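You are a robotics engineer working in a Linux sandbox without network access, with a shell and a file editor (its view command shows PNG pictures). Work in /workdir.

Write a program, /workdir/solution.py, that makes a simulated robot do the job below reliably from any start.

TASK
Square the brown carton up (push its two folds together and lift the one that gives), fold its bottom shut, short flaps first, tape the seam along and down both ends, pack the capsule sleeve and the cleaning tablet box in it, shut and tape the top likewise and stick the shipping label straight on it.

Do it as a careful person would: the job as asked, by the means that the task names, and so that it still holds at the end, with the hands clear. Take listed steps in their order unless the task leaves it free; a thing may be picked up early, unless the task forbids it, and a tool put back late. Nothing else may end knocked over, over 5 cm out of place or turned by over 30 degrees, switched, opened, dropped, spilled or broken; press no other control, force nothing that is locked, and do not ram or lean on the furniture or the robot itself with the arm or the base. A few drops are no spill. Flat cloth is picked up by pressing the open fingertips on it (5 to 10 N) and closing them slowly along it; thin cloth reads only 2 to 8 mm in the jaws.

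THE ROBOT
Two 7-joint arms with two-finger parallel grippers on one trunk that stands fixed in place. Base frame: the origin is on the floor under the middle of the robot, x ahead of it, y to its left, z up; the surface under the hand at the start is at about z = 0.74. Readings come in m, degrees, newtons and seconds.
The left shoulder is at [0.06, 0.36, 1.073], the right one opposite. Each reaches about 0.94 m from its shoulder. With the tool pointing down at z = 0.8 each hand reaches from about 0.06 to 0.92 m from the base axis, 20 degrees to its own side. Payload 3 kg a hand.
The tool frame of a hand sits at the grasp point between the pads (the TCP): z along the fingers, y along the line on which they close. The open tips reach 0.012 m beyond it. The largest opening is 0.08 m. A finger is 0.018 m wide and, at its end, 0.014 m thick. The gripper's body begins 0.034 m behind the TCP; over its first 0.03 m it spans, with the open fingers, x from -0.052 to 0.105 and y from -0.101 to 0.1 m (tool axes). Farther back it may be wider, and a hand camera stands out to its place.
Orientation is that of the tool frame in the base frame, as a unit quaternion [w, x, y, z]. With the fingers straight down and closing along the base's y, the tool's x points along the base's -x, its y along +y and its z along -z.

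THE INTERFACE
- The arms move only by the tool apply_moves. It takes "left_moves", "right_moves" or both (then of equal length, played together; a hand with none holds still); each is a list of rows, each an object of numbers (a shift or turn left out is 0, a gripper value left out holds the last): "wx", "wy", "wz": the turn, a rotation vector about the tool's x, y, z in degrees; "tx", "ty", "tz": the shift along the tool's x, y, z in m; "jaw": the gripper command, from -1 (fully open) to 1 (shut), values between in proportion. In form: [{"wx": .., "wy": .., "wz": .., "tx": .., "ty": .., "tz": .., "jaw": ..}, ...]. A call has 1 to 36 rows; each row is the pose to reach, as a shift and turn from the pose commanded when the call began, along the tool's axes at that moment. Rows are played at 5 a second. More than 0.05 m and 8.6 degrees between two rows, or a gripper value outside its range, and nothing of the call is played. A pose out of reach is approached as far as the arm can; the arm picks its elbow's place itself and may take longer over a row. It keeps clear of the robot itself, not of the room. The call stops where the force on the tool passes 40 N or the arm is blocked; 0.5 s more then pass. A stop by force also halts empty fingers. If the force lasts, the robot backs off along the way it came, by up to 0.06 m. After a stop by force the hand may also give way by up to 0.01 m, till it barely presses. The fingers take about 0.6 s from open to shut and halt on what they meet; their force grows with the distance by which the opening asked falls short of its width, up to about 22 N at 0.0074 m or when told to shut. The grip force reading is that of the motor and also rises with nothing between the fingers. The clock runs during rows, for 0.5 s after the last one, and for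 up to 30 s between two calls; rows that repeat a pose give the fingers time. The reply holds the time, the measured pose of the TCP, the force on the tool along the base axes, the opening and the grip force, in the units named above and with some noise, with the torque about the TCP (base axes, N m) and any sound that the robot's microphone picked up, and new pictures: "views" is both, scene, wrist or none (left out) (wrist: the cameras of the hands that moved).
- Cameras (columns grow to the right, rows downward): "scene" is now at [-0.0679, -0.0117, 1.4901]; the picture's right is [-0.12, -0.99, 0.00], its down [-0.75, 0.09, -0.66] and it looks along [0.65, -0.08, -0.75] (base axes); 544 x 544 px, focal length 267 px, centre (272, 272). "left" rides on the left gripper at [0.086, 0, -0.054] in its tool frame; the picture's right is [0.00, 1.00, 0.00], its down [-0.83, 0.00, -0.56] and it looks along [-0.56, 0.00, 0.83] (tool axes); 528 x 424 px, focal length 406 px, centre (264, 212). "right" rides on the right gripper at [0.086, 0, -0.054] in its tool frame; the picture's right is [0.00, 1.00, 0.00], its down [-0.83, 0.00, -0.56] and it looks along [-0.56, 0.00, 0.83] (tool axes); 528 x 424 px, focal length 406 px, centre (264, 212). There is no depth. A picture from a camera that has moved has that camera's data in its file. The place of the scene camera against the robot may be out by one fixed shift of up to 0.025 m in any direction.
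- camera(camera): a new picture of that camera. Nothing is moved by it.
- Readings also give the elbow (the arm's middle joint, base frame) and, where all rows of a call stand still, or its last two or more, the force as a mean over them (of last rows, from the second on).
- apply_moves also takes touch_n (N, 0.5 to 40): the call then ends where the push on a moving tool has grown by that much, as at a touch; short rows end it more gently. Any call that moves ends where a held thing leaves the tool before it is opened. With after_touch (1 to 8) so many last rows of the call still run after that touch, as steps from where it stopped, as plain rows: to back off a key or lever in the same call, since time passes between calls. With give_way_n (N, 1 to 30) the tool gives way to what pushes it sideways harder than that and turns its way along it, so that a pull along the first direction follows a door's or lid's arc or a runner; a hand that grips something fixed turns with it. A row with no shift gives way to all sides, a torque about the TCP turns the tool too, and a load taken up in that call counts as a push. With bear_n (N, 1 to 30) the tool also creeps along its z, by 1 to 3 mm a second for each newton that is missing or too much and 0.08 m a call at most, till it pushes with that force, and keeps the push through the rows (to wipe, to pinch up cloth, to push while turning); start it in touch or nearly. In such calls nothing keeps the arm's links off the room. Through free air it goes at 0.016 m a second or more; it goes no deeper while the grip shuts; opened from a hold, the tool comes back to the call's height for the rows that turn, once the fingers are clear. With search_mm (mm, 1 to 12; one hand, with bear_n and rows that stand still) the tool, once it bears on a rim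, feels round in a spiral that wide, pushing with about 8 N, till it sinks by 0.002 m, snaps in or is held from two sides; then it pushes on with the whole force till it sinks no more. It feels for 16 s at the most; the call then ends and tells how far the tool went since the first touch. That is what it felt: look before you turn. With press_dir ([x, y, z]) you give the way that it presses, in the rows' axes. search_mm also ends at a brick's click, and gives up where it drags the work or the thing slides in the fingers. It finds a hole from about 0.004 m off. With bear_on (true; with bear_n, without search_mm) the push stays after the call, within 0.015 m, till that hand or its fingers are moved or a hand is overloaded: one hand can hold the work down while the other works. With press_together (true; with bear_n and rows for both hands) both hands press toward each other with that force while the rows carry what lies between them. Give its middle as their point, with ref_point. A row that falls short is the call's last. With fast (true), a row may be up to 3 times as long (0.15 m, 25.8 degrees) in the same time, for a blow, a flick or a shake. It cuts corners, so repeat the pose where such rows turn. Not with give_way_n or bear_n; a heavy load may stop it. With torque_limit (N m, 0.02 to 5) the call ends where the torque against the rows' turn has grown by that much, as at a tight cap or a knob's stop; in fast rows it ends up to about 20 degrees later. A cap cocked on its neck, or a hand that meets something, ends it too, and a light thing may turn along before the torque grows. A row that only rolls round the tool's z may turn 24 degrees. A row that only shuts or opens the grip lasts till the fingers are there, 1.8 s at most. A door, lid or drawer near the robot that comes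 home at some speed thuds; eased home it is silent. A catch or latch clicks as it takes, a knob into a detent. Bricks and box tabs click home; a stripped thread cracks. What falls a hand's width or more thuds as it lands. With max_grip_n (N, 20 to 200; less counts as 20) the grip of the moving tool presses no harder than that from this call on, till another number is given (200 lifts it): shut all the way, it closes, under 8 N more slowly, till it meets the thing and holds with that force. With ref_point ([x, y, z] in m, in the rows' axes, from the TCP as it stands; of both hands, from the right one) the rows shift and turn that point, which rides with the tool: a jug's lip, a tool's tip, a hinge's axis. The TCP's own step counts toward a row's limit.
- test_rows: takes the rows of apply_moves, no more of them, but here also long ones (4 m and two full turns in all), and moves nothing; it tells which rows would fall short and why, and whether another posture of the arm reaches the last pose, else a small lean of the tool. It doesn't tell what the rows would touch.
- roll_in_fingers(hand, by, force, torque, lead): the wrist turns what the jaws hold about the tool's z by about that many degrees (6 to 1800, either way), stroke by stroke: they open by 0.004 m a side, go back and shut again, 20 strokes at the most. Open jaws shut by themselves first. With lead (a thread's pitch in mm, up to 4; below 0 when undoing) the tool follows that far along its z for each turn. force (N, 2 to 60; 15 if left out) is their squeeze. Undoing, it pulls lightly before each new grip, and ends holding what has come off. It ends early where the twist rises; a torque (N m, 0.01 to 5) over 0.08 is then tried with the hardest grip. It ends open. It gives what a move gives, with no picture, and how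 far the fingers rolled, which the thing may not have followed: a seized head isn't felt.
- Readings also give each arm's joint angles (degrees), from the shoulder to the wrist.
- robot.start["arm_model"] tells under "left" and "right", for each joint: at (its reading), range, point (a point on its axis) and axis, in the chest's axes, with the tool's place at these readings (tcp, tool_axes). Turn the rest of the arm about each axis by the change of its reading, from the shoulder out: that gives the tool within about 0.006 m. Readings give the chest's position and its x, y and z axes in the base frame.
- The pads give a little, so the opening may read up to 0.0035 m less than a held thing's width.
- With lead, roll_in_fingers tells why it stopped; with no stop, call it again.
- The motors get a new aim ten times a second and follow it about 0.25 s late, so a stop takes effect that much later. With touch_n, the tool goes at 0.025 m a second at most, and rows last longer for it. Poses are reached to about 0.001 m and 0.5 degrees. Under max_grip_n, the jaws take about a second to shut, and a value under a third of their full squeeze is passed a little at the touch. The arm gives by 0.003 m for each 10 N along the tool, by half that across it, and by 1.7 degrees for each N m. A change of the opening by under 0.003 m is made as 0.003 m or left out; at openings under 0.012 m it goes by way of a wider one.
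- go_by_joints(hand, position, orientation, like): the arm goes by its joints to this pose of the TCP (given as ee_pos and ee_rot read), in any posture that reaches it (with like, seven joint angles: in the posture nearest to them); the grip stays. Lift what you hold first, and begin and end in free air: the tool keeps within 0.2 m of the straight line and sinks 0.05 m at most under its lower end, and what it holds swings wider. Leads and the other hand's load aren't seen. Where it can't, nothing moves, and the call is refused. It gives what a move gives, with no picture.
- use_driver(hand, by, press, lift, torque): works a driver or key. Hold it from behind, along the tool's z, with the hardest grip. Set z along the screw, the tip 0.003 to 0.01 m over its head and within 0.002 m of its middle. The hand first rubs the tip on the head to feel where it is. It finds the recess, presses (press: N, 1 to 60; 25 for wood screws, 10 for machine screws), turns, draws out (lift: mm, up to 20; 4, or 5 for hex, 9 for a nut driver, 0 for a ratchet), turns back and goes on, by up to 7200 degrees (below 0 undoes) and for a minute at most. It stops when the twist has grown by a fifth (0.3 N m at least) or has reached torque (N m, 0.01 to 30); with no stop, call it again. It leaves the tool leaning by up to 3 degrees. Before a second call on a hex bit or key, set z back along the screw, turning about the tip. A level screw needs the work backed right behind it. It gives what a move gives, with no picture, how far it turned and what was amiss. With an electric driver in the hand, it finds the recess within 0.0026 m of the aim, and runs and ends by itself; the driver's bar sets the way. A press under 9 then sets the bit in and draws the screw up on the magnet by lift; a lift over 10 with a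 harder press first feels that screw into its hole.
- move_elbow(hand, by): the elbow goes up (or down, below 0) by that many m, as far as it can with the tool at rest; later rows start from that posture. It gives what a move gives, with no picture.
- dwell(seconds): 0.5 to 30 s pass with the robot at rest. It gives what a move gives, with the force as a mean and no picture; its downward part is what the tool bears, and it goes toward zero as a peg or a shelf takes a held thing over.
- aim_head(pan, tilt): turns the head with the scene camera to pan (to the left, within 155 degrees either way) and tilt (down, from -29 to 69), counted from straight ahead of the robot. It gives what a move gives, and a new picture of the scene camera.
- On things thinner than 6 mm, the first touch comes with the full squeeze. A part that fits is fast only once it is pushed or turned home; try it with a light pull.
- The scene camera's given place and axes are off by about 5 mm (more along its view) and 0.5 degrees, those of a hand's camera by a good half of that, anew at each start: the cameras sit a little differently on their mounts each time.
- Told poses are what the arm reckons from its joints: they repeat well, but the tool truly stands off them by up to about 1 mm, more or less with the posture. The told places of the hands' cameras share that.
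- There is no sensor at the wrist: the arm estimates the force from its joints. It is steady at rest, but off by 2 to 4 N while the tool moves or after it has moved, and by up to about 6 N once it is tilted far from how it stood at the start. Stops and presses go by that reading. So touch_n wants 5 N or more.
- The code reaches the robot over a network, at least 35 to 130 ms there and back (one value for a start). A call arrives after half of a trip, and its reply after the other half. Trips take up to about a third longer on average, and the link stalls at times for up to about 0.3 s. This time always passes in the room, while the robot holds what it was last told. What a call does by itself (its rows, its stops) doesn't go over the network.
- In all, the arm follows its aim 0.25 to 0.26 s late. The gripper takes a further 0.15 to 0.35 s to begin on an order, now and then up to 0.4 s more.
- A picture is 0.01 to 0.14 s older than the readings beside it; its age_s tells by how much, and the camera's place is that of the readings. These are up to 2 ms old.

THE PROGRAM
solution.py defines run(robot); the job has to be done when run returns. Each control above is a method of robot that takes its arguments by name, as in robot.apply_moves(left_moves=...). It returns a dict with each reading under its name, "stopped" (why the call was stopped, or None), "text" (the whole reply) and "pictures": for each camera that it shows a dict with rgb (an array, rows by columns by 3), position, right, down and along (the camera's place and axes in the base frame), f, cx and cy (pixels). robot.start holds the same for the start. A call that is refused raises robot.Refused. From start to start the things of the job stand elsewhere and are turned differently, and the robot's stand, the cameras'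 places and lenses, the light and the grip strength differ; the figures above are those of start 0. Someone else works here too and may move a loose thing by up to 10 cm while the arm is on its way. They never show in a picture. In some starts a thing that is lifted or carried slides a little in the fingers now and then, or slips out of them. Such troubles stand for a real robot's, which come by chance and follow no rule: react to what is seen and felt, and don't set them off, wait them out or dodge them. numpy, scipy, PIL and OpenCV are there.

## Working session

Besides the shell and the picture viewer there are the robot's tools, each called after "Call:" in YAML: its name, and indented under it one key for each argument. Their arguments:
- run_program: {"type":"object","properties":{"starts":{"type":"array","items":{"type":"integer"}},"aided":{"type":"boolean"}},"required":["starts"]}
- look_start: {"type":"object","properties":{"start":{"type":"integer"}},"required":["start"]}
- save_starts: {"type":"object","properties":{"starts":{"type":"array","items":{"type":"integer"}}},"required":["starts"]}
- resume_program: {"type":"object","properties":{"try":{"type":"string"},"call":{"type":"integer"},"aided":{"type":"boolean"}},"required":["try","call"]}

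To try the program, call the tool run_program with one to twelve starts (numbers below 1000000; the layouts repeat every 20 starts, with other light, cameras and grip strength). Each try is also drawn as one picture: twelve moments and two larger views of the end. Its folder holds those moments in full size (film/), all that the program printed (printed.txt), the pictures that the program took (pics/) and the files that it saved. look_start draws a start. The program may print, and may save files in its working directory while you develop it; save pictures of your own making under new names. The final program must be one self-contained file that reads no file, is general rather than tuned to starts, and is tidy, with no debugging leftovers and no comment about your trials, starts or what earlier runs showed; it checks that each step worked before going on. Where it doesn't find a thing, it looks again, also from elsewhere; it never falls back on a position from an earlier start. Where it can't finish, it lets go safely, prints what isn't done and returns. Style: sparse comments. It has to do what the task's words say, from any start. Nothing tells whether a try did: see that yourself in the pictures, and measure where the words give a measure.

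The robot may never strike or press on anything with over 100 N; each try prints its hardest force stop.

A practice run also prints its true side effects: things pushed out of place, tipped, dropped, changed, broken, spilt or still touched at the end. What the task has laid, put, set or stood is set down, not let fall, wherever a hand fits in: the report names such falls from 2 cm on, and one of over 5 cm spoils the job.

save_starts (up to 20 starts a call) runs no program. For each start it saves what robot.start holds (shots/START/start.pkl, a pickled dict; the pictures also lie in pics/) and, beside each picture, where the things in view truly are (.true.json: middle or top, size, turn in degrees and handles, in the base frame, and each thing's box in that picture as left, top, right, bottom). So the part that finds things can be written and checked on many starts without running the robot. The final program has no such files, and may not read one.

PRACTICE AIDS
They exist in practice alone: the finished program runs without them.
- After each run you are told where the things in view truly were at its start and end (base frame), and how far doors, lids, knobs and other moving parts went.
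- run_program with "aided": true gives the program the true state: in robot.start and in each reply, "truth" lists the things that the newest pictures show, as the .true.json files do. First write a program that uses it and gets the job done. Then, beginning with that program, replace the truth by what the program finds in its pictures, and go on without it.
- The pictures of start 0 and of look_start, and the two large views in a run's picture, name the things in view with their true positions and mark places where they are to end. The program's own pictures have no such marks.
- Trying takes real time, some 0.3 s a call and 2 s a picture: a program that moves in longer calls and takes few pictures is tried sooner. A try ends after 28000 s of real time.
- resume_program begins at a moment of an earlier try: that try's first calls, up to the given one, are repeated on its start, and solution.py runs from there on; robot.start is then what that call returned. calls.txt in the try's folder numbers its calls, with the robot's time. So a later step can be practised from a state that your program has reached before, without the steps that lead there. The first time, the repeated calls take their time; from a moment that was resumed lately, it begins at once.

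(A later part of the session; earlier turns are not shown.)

```bash
cd /workdir && cat src/c_vision.py src/d_poses.py
```

```text
CAMERA_AT = V(0.086, 0, -0.054)
CAMERA_AXES = np.array([[0, 1, 0], [-0.8264, 0, -0.5631], [-0.5631, 0, 0.8264]])
# Two edges at which a finger's dark tip meets its white shank: tool frame, y from the pad.
FINGER_EDGES = np.array([[[0.009, 0.0091, 0.0093], [0.009, 0.0091, -0.0053]], [[0.009, 0.008, -0.0053], [0.0, 0.0082, -0.0053]]])


def disc(x, y, radius, zs):
    return np.array([(x + radius * np.cos(a), y + radius * np.sin(a), z) for a in np.arange(16) * np.pi / 8 for z in zs])


def flat_shape():
    return [block((-0.121, 0.121), (-0.1715, 0.1715), (TABLE, TABLE + 0.008))]


def tube_shape(lean=0.0, far=0.121):
    points = block((-0.121, far), (-HALF[1], HALF[1]), (TABLE, TABLE + 2 * HALF[0]))
    return [points + np.outer(points[:, 2] - LYING, np.tan(np.radians(lean)) * Y)]


def box_shape(z, short=90.0, long=90.0):
    """The standing carton with its middle at height z and its upper flaps folded in by these angles."""
    parts = [block((-HALF[0], HALF[0]), (-HALF[1], HALF[1]), (TABLE, z + 0.05))]
    for angle, out, reach, width, up in ((short, Y, 0.1025, 0.068, 0.0465), (long, X, 0.0725, 0.1, 0.051)):
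        a = np.radians(angle)
        for s in (-1, 1):
            parts.append(np.array([(z + up + d * np.cos(a)) * Z + s * (reach - d * np.sin(a)) * out + w * np.cross(Z, out)
                                   for d in (0, FLAP) for w in (-width, width)]))
    return parts


def gun_shape():
    return [block((-0.058, 0.069), (-0.01, 0.01), (TABLE + 0.016, TABLE + 0.042)), disc(0.13, 0.026, 0.037, [TABLE + 0.055])]


def goods_shape(name):
    length, width, height = SIZE[name]
    return [block((-length / 2, length / 2), (-width / 2, width / 2), (TABLE, TABLE + height))]


def label_shape(z=LABEL_Z):
    return [block((-LABEL_HALF[0], LABEL_HALF[0]), (-LABEL_HALF[1], LABEL_HALF[1]), [z])]


def feeder_shape():
    return [block((-0.034, 0.086), (-0.059, 0.059), (TABLE, LABEL_Z - 0.001))] + label_shape()


def within(x, low, high, soft=0.05):
    return np.clip(0.5 + np.minimum(x - low, high - x) / (2 * soft), 0, 1)


def climb(score, start, stride, halvings):
    at, stride = np.array(start, float), np.array(stride, float)
    best = score(at)
    for _ in range(halvings):
        for _ in range(12):
            before = best
            for move in (*np.diag(stride), *np.diag(-stride)):
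                rating = score(at + move)
                if rating > best:
                    at, best = at + move, rating
            if best == before:
                break
        stride /= 2
    return at, best


def greys(picture, blur):
    return cv2.GaussianBlur(np.log(picture["rgb"].astype(np.float32).mean(2) + 8), (0, 0), blur)


def pixels_at(image, picture, rays):
    pixels = rays[..., :2] / rays[..., 2:] * picture["f"] + (picture["cx"], picture["cy"]) - 0.5
    return cv2.remap(image, np.float32(pixels), None, cv2.INTER_LINEAR, borderMode=cv2.BORDER_REPLICATE)


class Lens:
    """What is learnt about one camera: the table's tint in it, and how it sits off its told place."""

    def __init__(self):
        self.tint, self.shift, self.tilt = None, np.zeros(3), np.eye(3)

    def place(self, picture):
        told = np.array([picture["right"], picture["down"], picture["along"]], float)
        return np.array(picture["position"]) + self.shift @ told, self.tilt @ told

    def calibrate(self, pictures, gap):
        for _ in range(2):
            self.find_shift(pictures, gap)
            tilt = self.find_tilt(pictures)
        return self.find_shift(pictures, gap), *tilt

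    def find_shift(self, pictures, gap):
        picture, grey = pictures[0], np.mean([greys(picture, 0.8) for picture in pictures], 0)
        edge = np.vstack([np.linspace(*ends, 16)[1:-1] for ends in FINGER_EDGES]) + gap / 2 * Y
        sides = [(np.vstack([edge + k * Y, (edge + k * Y) * (1, -1, 1)]) - CAMERA_AT) @ CAMERA_AXES.T for k in (4e-4, -4e-4)]

        def contrast(shifts):
            light, dark = (pixels_at(grey, picture, (points - np.reshape(shifts, (-1, 1, 3))) @ self.tilt.T) for points in sides)
            return np.clip(light - dark, -1, 1.2).mean(1)

        across = np.linspace(-0.007, 0.007, 29)
        shifts = block(across, across, 2 * across)
        shift, rating = climb(lambda v: contrast(v)[0], shifts[contrast(shifts).argmax()], (3e-4, 3e-4, 6e-4), 4)
        if rating > 0.4:
            self.shift = shift
        return rating

    def find_tilt(self, pictures):
        """Two pictures from one place, rolled about the line of sight, agree only under the true tilt."""
        details = [greys(picture, 1.2) - greys(picture, 5) for picture in pictures]
        (eye, axes_now), across = self.place(pictures[0]), np.linspace(-0.36, 0.36, 140)
        rays = block(across, across, [1])
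        rays = rays[np.hypot(*rays.T[:2]) < 0.36] @ axes_now
        points = eye + rays * (TABLE - eye[2]) / rays[:, 2:]

        def agreement(angles):
            self.tilt = rot(X, angles[0]) @ rot(Y, angles[1])
            places = [self.place(picture) for picture in pictures]
            return np.corrcoef([pixels_at(detail, picture, (points[None] - at) @ turn.T)[0]
                                for detail, picture, (at, turn) in zip(details, pictures, places)])[0, 1]

        angles, rating = climb(agreement, (0, 0), (0.3, 0.3), 6)
        agreement(angles * (rating > 0.5))
        return angles, rating


class View:
    def __init__(self, picture, lens, edge=0.0, gap=0.08):
        self.eye, self.axes = lens.place(picture)
        self.f, self.centre = picture["f"], V(picture["cx"], picture["cy"]) - 0.5
        rgb = cv2.GaussianBlur(picture["rgb"].astype(np.float32), (0, 0), 0.7) + 4
        self.shape = rgb.shape[:2]
        tint = np.log(rgb[..., ::2] / rgb[..., 1:2])
        ground = self.on_plane(np.dstack(np.indices(self.shape)[::-1]), TABLE)
        fingers = [block((-0.011, 0.011), (s * (gap / 2 - 0.003), s * (gap / 2 + 0.024)), (0.014, -0.034)) for s in (-1, 1)]
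        fingers = self.draw([self.eye + ((part - CAMERA_AT) @ CAMERA_AXES.T - lens.shift) @ self.axes for part in fingers], (0, 0, 0))
        self.over_table = (ground[..., 0] > edge) & (fingers == 0)
        if lens.tint is None:
            sample = tint[(abs(ground[..., 0] - 0.6) < 0.22) & (abs(ground[..., 1]) < 0.6)]
            sample = sample[within(sample[:, 1] - sample[:, 0], 0.1, 0.7) > 0.5]
            lens.tint = np.median(sample, 0)
            for _ in range(3):
                lens.tint = np.median(sample[np.linalg.norm(sample - lens.tint, axis=1) < 0.1], 0)
        red, blue = np.moveaxis(tint - lens.tint, 2, 0)
        self.table = within(red, -0.17, 0.07, 0.025) * within(blue, -0.07, 0.2, 0.025)
        self.light = rgb[..., 1] / min(165, np.median(rgb[..., 1][self.table >= min(0.5, self.table.max())]))
        neutral = within(red, 0.05, 0.3, 0.025) * within(blue, -0.32, -0.05, 0.025)
        bright = within(self.light, 1.35, 9, 0.15)
        self.colours = {
            CARTON: within(red, 0.2, 0.85) * within(blue, -1.6, -0.3),
            GUN: within(red, 0.88, 3, 0.1) * within(blue, -0.62, 0.1, 0.1),
            "purple": within(red, 0.25, 2) * within(blue, 0.1, 2),
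            "stripe": within(red, -3, -0.3) * within(blue, 0.1, 2),
            "grey": neutral,
            LABEL: neutral * bright}
        glare = bright * within(red, 0.05, 0.6) * within(blue, -0.28, 2)
        self.colours[SLEEVE] = np.maximum(self.colours["purple"], glare)
        self.colours[TABLETS] = np.maximum(within(red, -3, -0.17), neutral * within(self.light, 0.55, 9, 0.1))
        scale = self.f / abs(self.eye[2] - TABLE)
        inner = ndimage.distance_transform_edt(cv2.blur(self.table, (5, 5)) < 0.5) > 0.07 * scale
        large = ndimage.distance_transform_edt(~inner) < 0.07 * scale + 2 if inner.any() else inner
        self.weights = {SLEEVE: 1 - 0.5 * glare}
        self.colours[TABLETS] = np.maximum(self.colours[TABLETS] * ~large, within(red, -3, -0.17))
        for name, size in ((SLEEVE, 0.008), (TABLETS, 0.005), (LABEL, 0.008)):
            k = int(size * scale) // 2 * 2 + 3
            self.colours[name] = cv2.morphologyEx(self.colours[name], cv2.MORPH_CLOSE, np.ones((k, k)))

    def project(self, points):
        d = (points - self.eye) @ self.axes.T
        return self.centre + self.f * d[..., :2] / np.maximum(d[..., 2:], 0.02)

    def on_plane(self, pixels, z):
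        rays = (pixels - self.centre) / self.f @ self.axes[:2] + self.axes[2]
        return self.eye + rays * (z - self.eye[2]) / np.minimum(rays[..., 2:], -1e-3)

    def sample(self, image, points):
        return cv2.remap(np.float32(image), np.float32(self.project(points)), None, cv2.INTER_LINEAR)

    def draw(self, parts, place):
        mask = np.zeros(self.shape, np.uint8)
        for part in parts:
            cv2.fillConvexPoly(mask, cv2.convexHull(np.int32(16 * self.project(placed(part, place)))), 1, shift=4)
        return mask

    def evidence(self, colour):
        """For each pixel, how much it speaks for (above 0) or against a thing of this colour being there."""
        own, weight = self.colours[colour], self.weights.get(colour, 1)
        against = 1.0 if colour == LABEL else 0.25 + 0.75 * self.table
        return cv2.GaussianBlur(np.float32((own * weight - (1 - own) * against) * self.over_table), (0, 0), 1.0)

    def fit(self, colour, shape, guesses, stride=(0.016, 0.016, 8), halvings=7, whole=True):
        """Lays the outline of shape(*rest) over that colour. Gives (x, y, yaw, *rest) and the match, at most 1."""
        evidence = self.evidence(colour)

        def score(v):
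            mask = self.draw(shape(*v[3:]), v)
            return cv2.mean(evidence, mask)[0] * cv2.countNonZero(mask)

        rough = max((climb(score, guess, stride, 2) for guess in guesses), key=lambda result: result[1])[0]
        best = climb(score, rough, np.array(stride) / 4, halvings - 2)[0]
        parts = shape(*best[3:])
        return best, self.match(colour, parts, best) * (self.share_seen(parts, best) if whole else 1)

    def match(self, colour, parts, place):
        inside, own = self.draw(parts, place), np.float32(self.colours[colour])
        rim = cv2.dilate(inside, np.ones((11, 11))) - cv2.dilate(inside, np.ones((3, 3)))
        return cv2.mean(own, inside * self.over_table)[0] * (1 - cv2.mean(own, rim * self.over_table)[0])

    def share_seen(self, parts, place):
        pixels = self.project(placed(np.vstack(parts), place))
        return np.mean(np.all((pixels > -10) & (pixels < V(*self.shape[::-1]) + 10), axis=1))

    def table_starts(self):
        """For lines across the table, the x at which its top begins."""
        xs, ys = np.arange(0.1, 0.5, 0.002), np.arange(-0.6, 0.5, 0.02)
        points = block(xs, ys, [TABLE]).reshape(len(xs), len(ys), 3)
        top = self.sample(self.table, points) > 0.5
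        first = np.argmax(ndimage.binary_opening(top, np.ones((12, 1))), 0)
        in_sight = self.sample(np.ones(self.shape), points)[first - 4, np.arange(len(ys))] > 0.99
        return list(xs[first][in_sight & (first > 4)])

    def blobs(self, colour, z, least):
        """The middles, at height z, of the largest patches of a colour within reach."""
        mask = np.uint8((self.colours[colour] > 0.5) & self.over_table)
        _, _, stats, middles = cv2.connectedComponentsWithStats(mask)
        points = self.on_plane(middles[1:], z)
        areas = stats[1:, 4] * (np.linalg.norm(points - self.eye, axis=1) / self.f) ** 2
        good = (areas > least) & (points[:, 0] < 0.85) & (abs(points[:, 1]) < 0.65)
        return points[good][np.argsort(-areas[good])][:5]

    def search(self, name, shape):
        """Looks all over the picture for a thing. Gives the best match and its place."""
        colour, least, turns = {CARTON: (CARTON, 0.012, (-45, 0, 45)), GUN: (GUN, 0.0012, range(0, 360, 30)),
                                SLEEVE: ("purple", 0.0004, (0, 45, 90, 135)), TABLETS: ("stripe", 0.0001, (0, 45, 90, 135)),
                                LABEL: (LABEL, 0.002, (-60, 0, 60))}[name]
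        rated = [(0.0, None)]
        for middle in self.blobs(colour, np.vstack(shape())[:, 2].mean(), least):
            offset = V(0.11, 0.02, 0) * (name == GUN)
            place, match = self.fit(name, shape, [(*(middle - rot(Z, a) @ offset)[:2], a) for a in turns], halvings=6)
            place[2] = wrap(place[2], 360 if name == GUN else 180)
            if name == LABEL:
                rim = self.draw(feeder_shape(), place) - self.draw(label_shape(), place)
                match *= cv2.mean(np.float32((self.light < 1.25) & (self.colours["grey"] + (self.light < 0.45) > 0.3)), rim)[0]
            rated.append((match, place))
        return max(rated, key=lambda result: result[0])


# Poses are (position, rotation) of a hand, in the axes of the thing that they work on.
LOOKOUT = {L: (V(0.35, 0.27, 1.25), rot(Z, -12) @ rot(Y, 12) @ down()),
           R: (V(0.35, -0.39, 1.25), rot(Z, 12) @ rot(Y, 12) @ down())}
HOME = {L: (V(0.38, 0.36, 1.06), down()), R: (V(0.38, -0.46, 1.06), down())}
GUN_GRIP, GUN_ROLLER = V(0.05, 0, 0), V(0.235, -0.033, 0)
GUN_TOOL = rot(Y, -17.5) @ down()


def on(place, pose):
    origin, K = axes(place)
    return origin + K @ pose[0], K @ pose[1]


def raised(pose, z):
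    return V(*pose[0][:2], max(z, pose[0][2])), pose[1]


def touch(at, r, toward, gap=0.0, finger=0):
    """The pose in which the fingertips' leading corner, edge or face, seen along `toward`, lies at `at`."""
    corners = np.array([r @ V(x, side * (gap / 2 + y), 0.012) for x in (-0.009, 0.009) for y in (0, 0.014)
                        for side in (-1, 1) if side * finger >= 0])
    depth = corners @ toward
    weight = np.exp((depth - depth.max()) / 0.0007)
    lead = weight @ corners / weight.sum()
    return at - lead - toward * (depth.max() - lead @ toward), r


def view_pose(h, target, distance, lean=20):
    along = unit(V(np.tan(np.radians(lean)), -0.15 * SIDE[h], -1))
    r = frame(along, Y) @ CAMERA_AXES
    return target - distance * along - r @ CAMERA_AT, r


def rolled(pose, angle):
    """The hand turned about its camera's line of sight."""
    r = pose[1] @ rot(unit(CAMERA_AXES[2]), angle)
    return pose[0] + (pose[1] - r) @ CAMERA_AT, r


def square_pose(h, a, push=0.0, press=0.003):
    """The end walls have risen by a degrees. The left hand backs one fold, the right one hooks the other."""
    fold, s = V(0, 0.17 - 0.06 * ramp(a, 30, 75), TABLE), np.radians(a)
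    if h == L:
        tilt, away = 7 + 23 * ramp(a, 30, 70), ramp(a, 105, 130)
        r = rot(X, -tilt) @ down(-90)
        out = max(0, 0.012 - 0.08 / np.tan(np.radians(min(a, 105)))) + 0.1 * away
        up = 0.001 + 0.018 * np.sin(np.radians(tilt)) + 0.003 * ramp(a, 15, 30) + 0.12 * away
        return fold + V(0, out, up) - r @ V(-0.009, 0, 0.012), r
    tilt = 10 - 5 * ramp(a, 55, 85) - 5 * ramp(a, 100, 120)
    r = rot(X, tilt) @ down()
    along = -0.2 - 0.14 * np.cos(s) + push + (0.002 - push) * ramp(a, 5, 30)
    up = 0.0036 + 0.14 * np.sin(s) + (0.0035 - 0.046 * np.sin(np.radians(tilt)) - press) * ramp(a, 70, 95)
    return fold + V(0, along, up) - r @ V(0, -0.023, 0.012), r


# Quarter turns of the carton: its middle's height before and after, where it is clamped, the hands' first pitch.
FLIPS = ((LYING, UPSIDE_DOWN, V(-0.015, 0, 0.02), -30), (UPSIDE_DOWN, LYING, V(-0.03, 0, 0), -35),
         (LYING, UPRIGHT, V(-0.03, 0, 0.02), -50))


def flip_pose(h, flip, k, lift=0.0, out=-0.002):
    before, after, grip, pitch = flip
    s, a = SIDE[h], np.radians(90 * k)
    height = TABLE + (before - TABLE) * np.cos(a) + (after - TABLE) * np.sin(a) + lift
    r = rot(Y, pitch + 90 * k) @ rot(X, s * 28) @ frame(-s * Y, Z) @ rot(X, -10 if h == L else 14)
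    return touch(rot(Y, 90 * k) @ grip + V(0, s * (HALF[1] + out), height), r, -s * Y)


def flap_pose(hinge, inward, angle, r, reach, off, gap, finger=0):
    a = np.radians(angle)
    normal = np.sin(a) * Z - np.cos(a) * inward
    return touch(hinge + reach * (np.cos(a) * Z + np.sin(a) * inward) + (0.00175 + off) * normal, r, -normal, gap, finger)


def short_pose(h, z, a, off=0.0):
    s = SIDE[h]
    r = rot(X, -s * np.interp(a, (0, 90, 135), (35, 25, 20))) @ down()
    return flap_pose(V(-0.008, s * 0.102, z + 0.0465), -s * Y, a, r, 0.038, off, 0.08, -s)


def long_pose(h, z, a, off=0.0):
    s, lean = -SIDE[h], np.interp(a, (-65, -25, 10), (0, 15, 30))
    r, hinge = rot(Y, s * lean) @ down(90 + 90 * s), V(s * 0.072, 0, z + 0.051)
    if a < -lean:
        return hinge + FLAP * rot(Y, -s * a) @ Z + r @ V(0.0105 + off, 0, 0.001), r
    return flap_pose(hinge, -s * X, a, r, np.interp(a, (40, 70), (0.058, 0.042)), off, 0.06)


def spread_pose(h, z, a, off=0.0):
    s = -SIDE[h]
    r = rot(Y, s * np.interp(a, (30, 90), (30, 18))) @ down(90 + 90 * s)
    off += 0.013 * np.tan(np.radians(max(0, 30 - a)))
    return flap_pose(V(s * 0.072, 0, z + 0.051), s * X, a, r, np.interp(a, (30, 70), (0.058, 0.05)), off, 0.06)


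def hold_pose(z, along, up):
    return touch(V(0, along, z + HALF[2] + up), rot(Z, -45) @ rot(Y, -28) @ down(), -Z, 0.06)


def gun_pose(z, along, up, pitch=-85):
    """The roller's axis lies over the seam at y = along, `up` above the carton's top."""
    x = rot(X, -pitch) @ -Y
    gun = np.column_stack([x, np.cross(X, x), X])
    return V(0, along, z + HALF[2] + up) + gun @ (GUN_GRIP - GUN_ROLLER), gun @ GUN_TOOL


def gun_detour(z):
    """From the right, behind the hand that holds the flaps, to the left end wall."""
    ways = [(V(x, y, 1.065), rot(Y, a) @ GUN_TOOL) for x, y, a in ((0.12, -0.28, 45), (0.11, 0.07, 45), (0.06, 0.16, 62))]
    return ways + [gun_pose(z, 0.15, 0), gun_pose(z, 0.138, -0.05)]


def grasp_pose(name, lean=28, roll=0):
    """Near the thing's rear end and leaning back from the rest of it, or more upright and nearer its middle."""
    length, _, height = SIZE[name]
    at = V((0.016 - length / 2) * lean / 28, 0, TABLE + height / 2) + rot(X, roll) @ Z * (height / 2 - 0.004)
    return at, rot(X, roll) @ rot(Y, -lean) @ down(180)


def pack_pose(side, end, z):
    return V(side * 0.023, -end * 0.035, z), rot(Y, -side * 6) @ down(-90 * end)


def pinch_pose(h, at, pitch=45):
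    """Fingers one above the other, pitched down along x, with their tips at `at`."""
    r = frame(rot(Y, pitch) @ X, -SIDE[h] * Y)
    return at - 0.012 * r[:, 2], r


def peel_poses(h, label, pitch):
    """Up to the label's free end, bending it up as the fingers close, and off the feeder."""
    bent = [pinch_pose(h, V(-0.019, 0, LABEL_Z + 0.005 * k) - 0.02 * rot(Y, k * pitch) @ X, pitch) for k in np.linspace(0, 1, 8)]
    before = [shifted(bent[0], up * Z - 0.04 * bent[0][1][:, 2]) for up in (0.04, 0)]
    return [on(label, pose) for pose in before + bent + [shifted(bent[-1], V(-0.03, 0, up)) for up in (0.06, 0.16)]]


def lay_poses(h, carton):
    """The label's loose end touches down, the rest is drawn out flat, and the fingers slide off it."""
    far_end = (LABEL_ACROSS, -SIDE[h] * LABEL_HALF[0], -90 * SIDE[h])
    tips = ((0.06, 0.15), (0.058, 0.085), (0.063, 0.075), (0.078, 0.055), (0.088, 0.035), (0.09, 0.02), (0.12, 0.02), (0.14, 0.12))
    return [on(carton, on(far_end, pinch_pose(h, V(-back, 0, UPRIGHT + HALF[2] + up)))) for back, up in tips]


def dab_pose(h, along, up):
    s = SIDE[h]
    return touch(V(LABEL_ACROSS, s * along, UPRIGHT + HALF[2] + up), rot(X, -22 * s) @ down(-90 * s), -Z, 0.03)
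```

```bash
cd /workdir && cat src/e_plan.py
```

```text
HAND_POINTS = np.vstack([block((-0.022, 0.022), np.linspace(-0.1, 0.1, 7), (-0.036, -0.07, -0.11)),
                         block((0.05, 0.08, 0.108), (-0.013, 0.013), (-0.05, -0.082)),
                         block([-0.052], (-0.016, 0.016), (-0.043, -0.08)), disc(0, 0, 0.05, (-0.15, -0.22))[::3]])
CARRY = 0.12
CORNER, CELL, CELLS = V(0.15, -0.75, TABLE), 0.01, (80, 140, 32)
GRID = CORNER + CELL * np.moveaxis(np.indices(CELLS), 0, -1)
BODIES = {GUN: [block((-0.06, 0.09), (-0.012, 0.015), (TABLE, TABLE + 0.045)), disc(0.13, 0.026, 0.054, (TABLE, TABLE + 0.058)),
                block((0.17, 0.247), (-0.045, -0.005), (TABLE, TABLE + 0.058))],
          LABEL: feeder_shape(), CARTON: flat_shape(), **{name: goods_shape(name) for name in SIZE}}


def hand_points(poses, gap=0.0):
    points = np.vstack([HAND_POINTS, block((-0.009, 0.009), (-gap / 2 - 0.014, gap / 2 + 0.014), (0.012, -0.015))])
    return np.vstack([p + points @ r.T for p, r in poses])


def filled(corners, step=0.04):
    low, high = corners.min(0), corners.max(0)
    return block(*(np.linspace(a, b, int((b - a) / step) + 2) for a, b in zip(low, high)))


def solid(parts, place):
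    taken = np.zeros(CELLS, bool)
    for part in parts:
        outline, foot = np.int32(16 * (placed(part, place) - CORNER)[:, 1::-1] / CELL), np.zeros(CELLS[:2], np.uint8)
        cv2.fillConvexPoly(foot, cv2.convexHull(outline), 1, shift=4)
        taken |= (foot[..., None] > 0) & (GRID[..., 2] <= part[:, 2].max())
    return taken


def traced(points):
    taken, cells = np.zeros(CELLS, bool), np.int32(np.round((points - CORNER) / CELL))
    taken[tuple(cells[np.all((cells >= 0) & (cells < CELLS), axis=1)].T)] = True
    return taken


class Room:
    """Tells how far points keep from the cells that are taken."""

    def __init__(self, *taken):
        taken = np.any(taken, axis=0)
        self.distance = CELL * (ndimage.distance_transform_edt(~taken) - ndimage.distance_transform_edt(taken))

    def clearance(self, points):
        return ndimage.map_coordinates(self.distance, ((points - CORNER) / CELL).T, order=1, mode="nearest").min()


def clutter(views, places):
    """The cells taken by things that are not part of the job. These are taken to rise backward from their foot."""
    ground, bare, covered = GRID[:, :, 0], np.zeros(CELLS[:2], bool), np.zeros(CELLS[:2], bool)
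    for view in views:
        known = np.any([view.draw(BODIES[name], place) for name, place in places.items()], axis=0)
        in_sight = (cv2.dilate(np.uint8(known), np.ones((15, 15))) == 0) & view.over_table
        bare |= view.sample(view.table * view.over_table, ground) > 0.5
        covered |= view.sample(in_sight, ground) > 0.99
    covered = ndimage.binary_closing(ndimage.binary_opening(covered & ~bare, np.ones((2, 2))), np.ones((1, 19))) & ~bare
    height = np.zeros(CELLS[:2])
    for i in range(1, CELLS[0]):
        height[i] = covered[i] * np.clip(height[i - 1] + 1.9 * CELL, 0.025, 0.27)
    return covered[..., None] & (GRID[..., 2] - TABLE <= height[..., None])


def lying_place(bench):
    return V(bench[0] + 0.025, bench[1], 0)


def squaring_sweep(flat):
    hands = hand_points([square_pose(h, a, -0.012 * (a < 5)) for h in HANDS for a in (2, 20, 45, 70, 105)], 0.02)
    return placed(np.vstack([hands, filled(block((-0.121, 0.121), (-0.17, 0.17), [TABLE + 0.005]))]), flat)


def flip_sweep(flip):
    """The points that the hands and the carton take up in a quarter turn, for several shares of it."""
    before, after = flip[:2]
    body = filled(block((-0.121, 0.121), (-HALF[1], HALF[1]), (-0.07, 0.07)), 0.07)
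    if before != LYING:
        body = body[body[:, 0] > -0.07] @ rot(Y, 90).T
    elif after == UPRIGHT:
        body = body[body[:, 0] < 0.07]
    sweep = {}
    for k in (0, 0.3, 0.7, 1):
        poses = [flip_pose(h, flip, k, 0.01 * (0 < k < 1), out) for h in HANDS for out in ([0] if 0 < k < 1 else (0, 0.022))]
        height = TABLE + (before - TABLE) * np.cos(k * np.pi / 2) + (after - TABLE) * np.sin(k * np.pi / 2)
        sweep[k] = np.vstack([hand_points(poses), body @ rot(Y, 90 * k).T + height * Z])
    return sweep


FLIP_SWEEPS = [flip_sweep(flip) for flip in FLIPS]
BENCH_SWEEP = np.vstack([
    hand_points([short_pose(h, UPRIGHT, a, 0.015 * (a == 0)) for h in HANDS for a in (0, 60, 100, 139)], 0.08),
    hand_points([long_pose(h, UPRIGHT, a) for h in HANDS for a in (-80, -10, 30, 92)], 0.06),
    hand_points([spread_pose(h, UPRIGHT, a) for h in HANDS for a in (60, 115)], 0.06),
    hand_points([hold_pose(UPRIGHT, y, 0) for y in (-0.065, 0.04)] + [gun_pose(UPRIGHT, 0.138, -0.05)]),
    filled(block((-0.03, 0.03), (0.1, 0.18), (UPRIGHT - 0.01, UPRIGHT + 0.05)))])
OPEN_CARTON = [block((-0.14, 0.14), (-HALF[1], HALF[1]), (TABLE, UPRIGHT + 0.09)),
               block((-HALF[0], HALF[0]), (-0.11, 0.11), (TABLE, UPRIGHT + 0.12))]


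def turning_sweep(number, start, end):
    return np.vstack([placed(points, part_way(start, end, k)) for k, points in FLIP_SWEEPS[number].items()])


def bench_sweep(bench):
    lying = lying_place(bench)
    return np.vstack([placed(BENCH_SWEEP, bench), turning_sweep(1, bench, lying), turning_sweep(2, lying, bench)])


def opening_sweep(start, flat, bench):
    outline = filled(block((-0.121, 0.121), (-0.17, 0.17), [TABLE + 0.005]))
    slide = [placed(outline, part_way(start, flat, k)) for k in (0.5, 0.75)] if np.any(start != flat) else []
    return np.vstack([squaring_sweep(flat), turning_sweep(0, flat, bench), *slide])


def lack(room, points, wanted=0.025):
    return max(0.0, wanted - room.clearance(points))


def choose_bench(fixed, goods, edge):
    """Where the carton stands to be shut: the right arm must reach behind its left end, and not be folded up."""
    def cost(bench):
        x, y, yaw = bench
        sweep = bench_sweep(bench)
        stretch = max(0, x - 0.43 + 0.7 * (y + 0.085))
        return (lack(fixed, sweep) + 0.1 * lack(goods, sweep) + 0.6 * stretch + 0.3 * max(0, 0.43 - x)
                + max(0, edge + 0.095 - x) + 0.0004 * abs(yaw + 2) + 0.02 * abs(y + 0.1))

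    return min(block(np.arange(0.42, 0.47, 0.005), np.arange(-0.17, -0.045, 0.01), (-8, -5, -2, 1, 4)), key=cost)


def choose_flat(fixed, goods, edge, start, bench):
    """Where the flat carton is squared up: where it lies, if there is room and the elbows allow it."""
    def cost(flat):
        x, y, yaw = flat
        sweep = opening_sweep(start, flat, bench)
        folded = max(0, 0.405 + 0.0045 * abs(yaw - 2 + 40 * min(0, y)) - x)
        overhang = max(0, edge + 0.085 + 0.0017 * abs(yaw) - x)
        moved = 0.003 * np.any(flat != start) + 0.02 * np.linalg.norm((flat - start) * (1, 1, 0.002))
        return lack(fixed, sweep) + 0.1 * lack(goods, sweep, 0.015) + 0.3 * folded + overhang + 0.3 * max(0, y - 0.04) + moved

    return min([start, *block(np.arange(0.4, 0.505, 0.015), np.arange(-0.18, 0.07, 0.015), range(-15, 21, 5))], key=cost)


def grasp_points(name, lean=28, roll=0):
    pose = grasp_pose(name, lean, roll)
    return hand_points([pose, shifted(pose, 0.05 * Z)], SIZE[name][1] + 0.022)


Way = collections.namedtuple("Way", "cramped hand end lean roll onward goal")


def grasps(name, place, room, leans=(28,)):
    """The ways to take a thing, the roomiest first. `end` is its place as seen from the end that is held."""
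    ways = []
    for h, end, lean, roll in itertools.product(HANDS, (place, place + V(0, 0, 180)), leans, (0, 14, -14)):
        cramped = 2 * lack(room, placed(grasp_points(name, lean, roll), end), 0.02) + 0.02 * max(0, SIDE[h] * (MIDDLE - end[1]))
        ways.append(Way(cramped + 0.0005 * abs(roll) + 0.00005 * abs(lean), h, end, lean, roll, [], None))
    return sorted(ways, key=lambda way: way.cramped)


def bearing(h, place):
    """How far a thing is from a shoulder, and by how much it is turned from pointing at it."""
    dx, dy = 0.06 - place[0], 0.36 * SIDE[h] - place[1]
    return np.hypot(dx, dy), wrap(place[2] - np.degrees(np.arctan2(dy, dx)))


def carried(h, a, b, k):
    """The place of a thing on its way from a to b, turning the way round that the wrist can go."""
    place = part_way(a, b, k)
    place[2] += part_way(bearing(h, a)[1], bearing(h, b)[1], k) - bearing(h, place)[1]
    return place


def packings(name, start, room, carton):
    for way in grasps(name, start, room):
        goals = {heading: carton + V(0, 0, 90 * heading) for heading in (-1, 1)}
        for heading, goal in sorted(goals.items(), key=lambda item: abs(bearing(way.hand, item[1])[1])):
            over = [levelled(on(carried(way.hand, way.end, goal, k), grasp_pose(name))) for k in (0, 0.5)]
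            inside = [on(carton, pack_pose(1 if name == SLEEVE else -1, heading, z)) for z in (1.03, 0.87, 0.817)]
            yield way._replace(onward=over + inside)


def parkings(name, start, now, later, swept, edge):
    """Ways to set a thing down clear of the carton's path, where it can be taken again."""
    body, hand, upright = filled(BODIES[name][0], 0.03), grasp_points(name), grasp_points(name, 0)
    ways, takes = [], grasps(name, start, now, (0, 14, -14, 28))
    for h in HANDS:
        spots = []
        for place in block(np.arange(0.28, 0.72, 0.02), MIDDLE + SIDE[h] * np.arange(-0.1, 0.51, 0.02), range(-180, 180, 30)):
            (reach, turn), points = bearing(h, place), placed(body, place)
            stretch = reach + 0.17 * np.cos(np.radians(turn))
            if reach > 0.28 and stretch < 0.73 and abs(turn) < 95 and points[:, 0].min() > edge + 0.015 and now.clearance(points) > 0.01:
                cramped = 2 * lack(swept, points, 0.03) + lack(now, points) + lack(later, placed(hand, place), 0.03)
                spots.append((cramped + lack(now, placed(upright, place), 0.02) + 0.03 * max(0, reach - 0.55), place))
        for (cost, place), way in itertools.product(sorted(spots, key=lambda spot: spot[0])[:100], takes):
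            if way.hand == h:
                effort = np.linalg.norm(wrap(place - way.end) * (0.005, 0.005, 3e-5))
                ways.append(way._replace(cramped=way.cramped + cost + effort, goal=place))
    for way in sorted(ways, key=lambda way: way.cramped):
        places, load = [carried(way.hand, way.end, way.goal, k) for k in steps(0, 1, 0.125)], np.vstack([grasp_points(name, way.lean), body])
        if min(now.clearance(placed(load + CARRY * Z, place)) for place in places) > 0.015 and now.clearance(placed(load, way.goal)) > 0.008:
            *over, pose = [on(place, grasp_pose(name, way.lean)) for place in (*places[1::2], way.goal)]
            yield way._replace(onward=[*(shifted(p, CARRY * Z) for p in over), shifted(pose, 0.02 * Z), pose, levelled(pose)])


def taking_poses(name, way):
    return on(way.end, grasp_pose(name, way.lean, way.roll)), shifted(on(way.end, grasp_pose(name, way.lean)), CARRY * Z)


def first_in_reach(name, ways, arms):
    tried = collections.Counter()
    for way in ways:
        kind, arm = (way.hand, way.end[2], way.lean, way.roll), arms[way.hand]
        pose, lifted = taking_poses(name, way)
        if not tried[kind] and arm.posture([levelled(pose), pose, lifted])[1] < 8:
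            tried[kind] = 99
        tried[kind] += 1
        if tried[kind] < 4 and arm.posture([levelled(pose), pose, lifted, *way.onward])[1] > 8:
            return way


def choose_peeling(label, carton, room, arms):
    """The hand that takes the label, and its pitch."""
    def rating(way):
        h, pitch = way
        peel = peel_poses(h, label, pitch)
        margin = min(arms[h].posture(poses)[1] for poses in ([levelled(peel[0]), *peel], lay_poses(h, carton)))
        return min(margin, 15) - 0.2 * pitch - 1500 * lack(room, hand_points(peel[1:3] + peel[-3:-2], 0.045), 0.02)

    return max(itertools.product((R, L), (45, 58)), key=rating)
```

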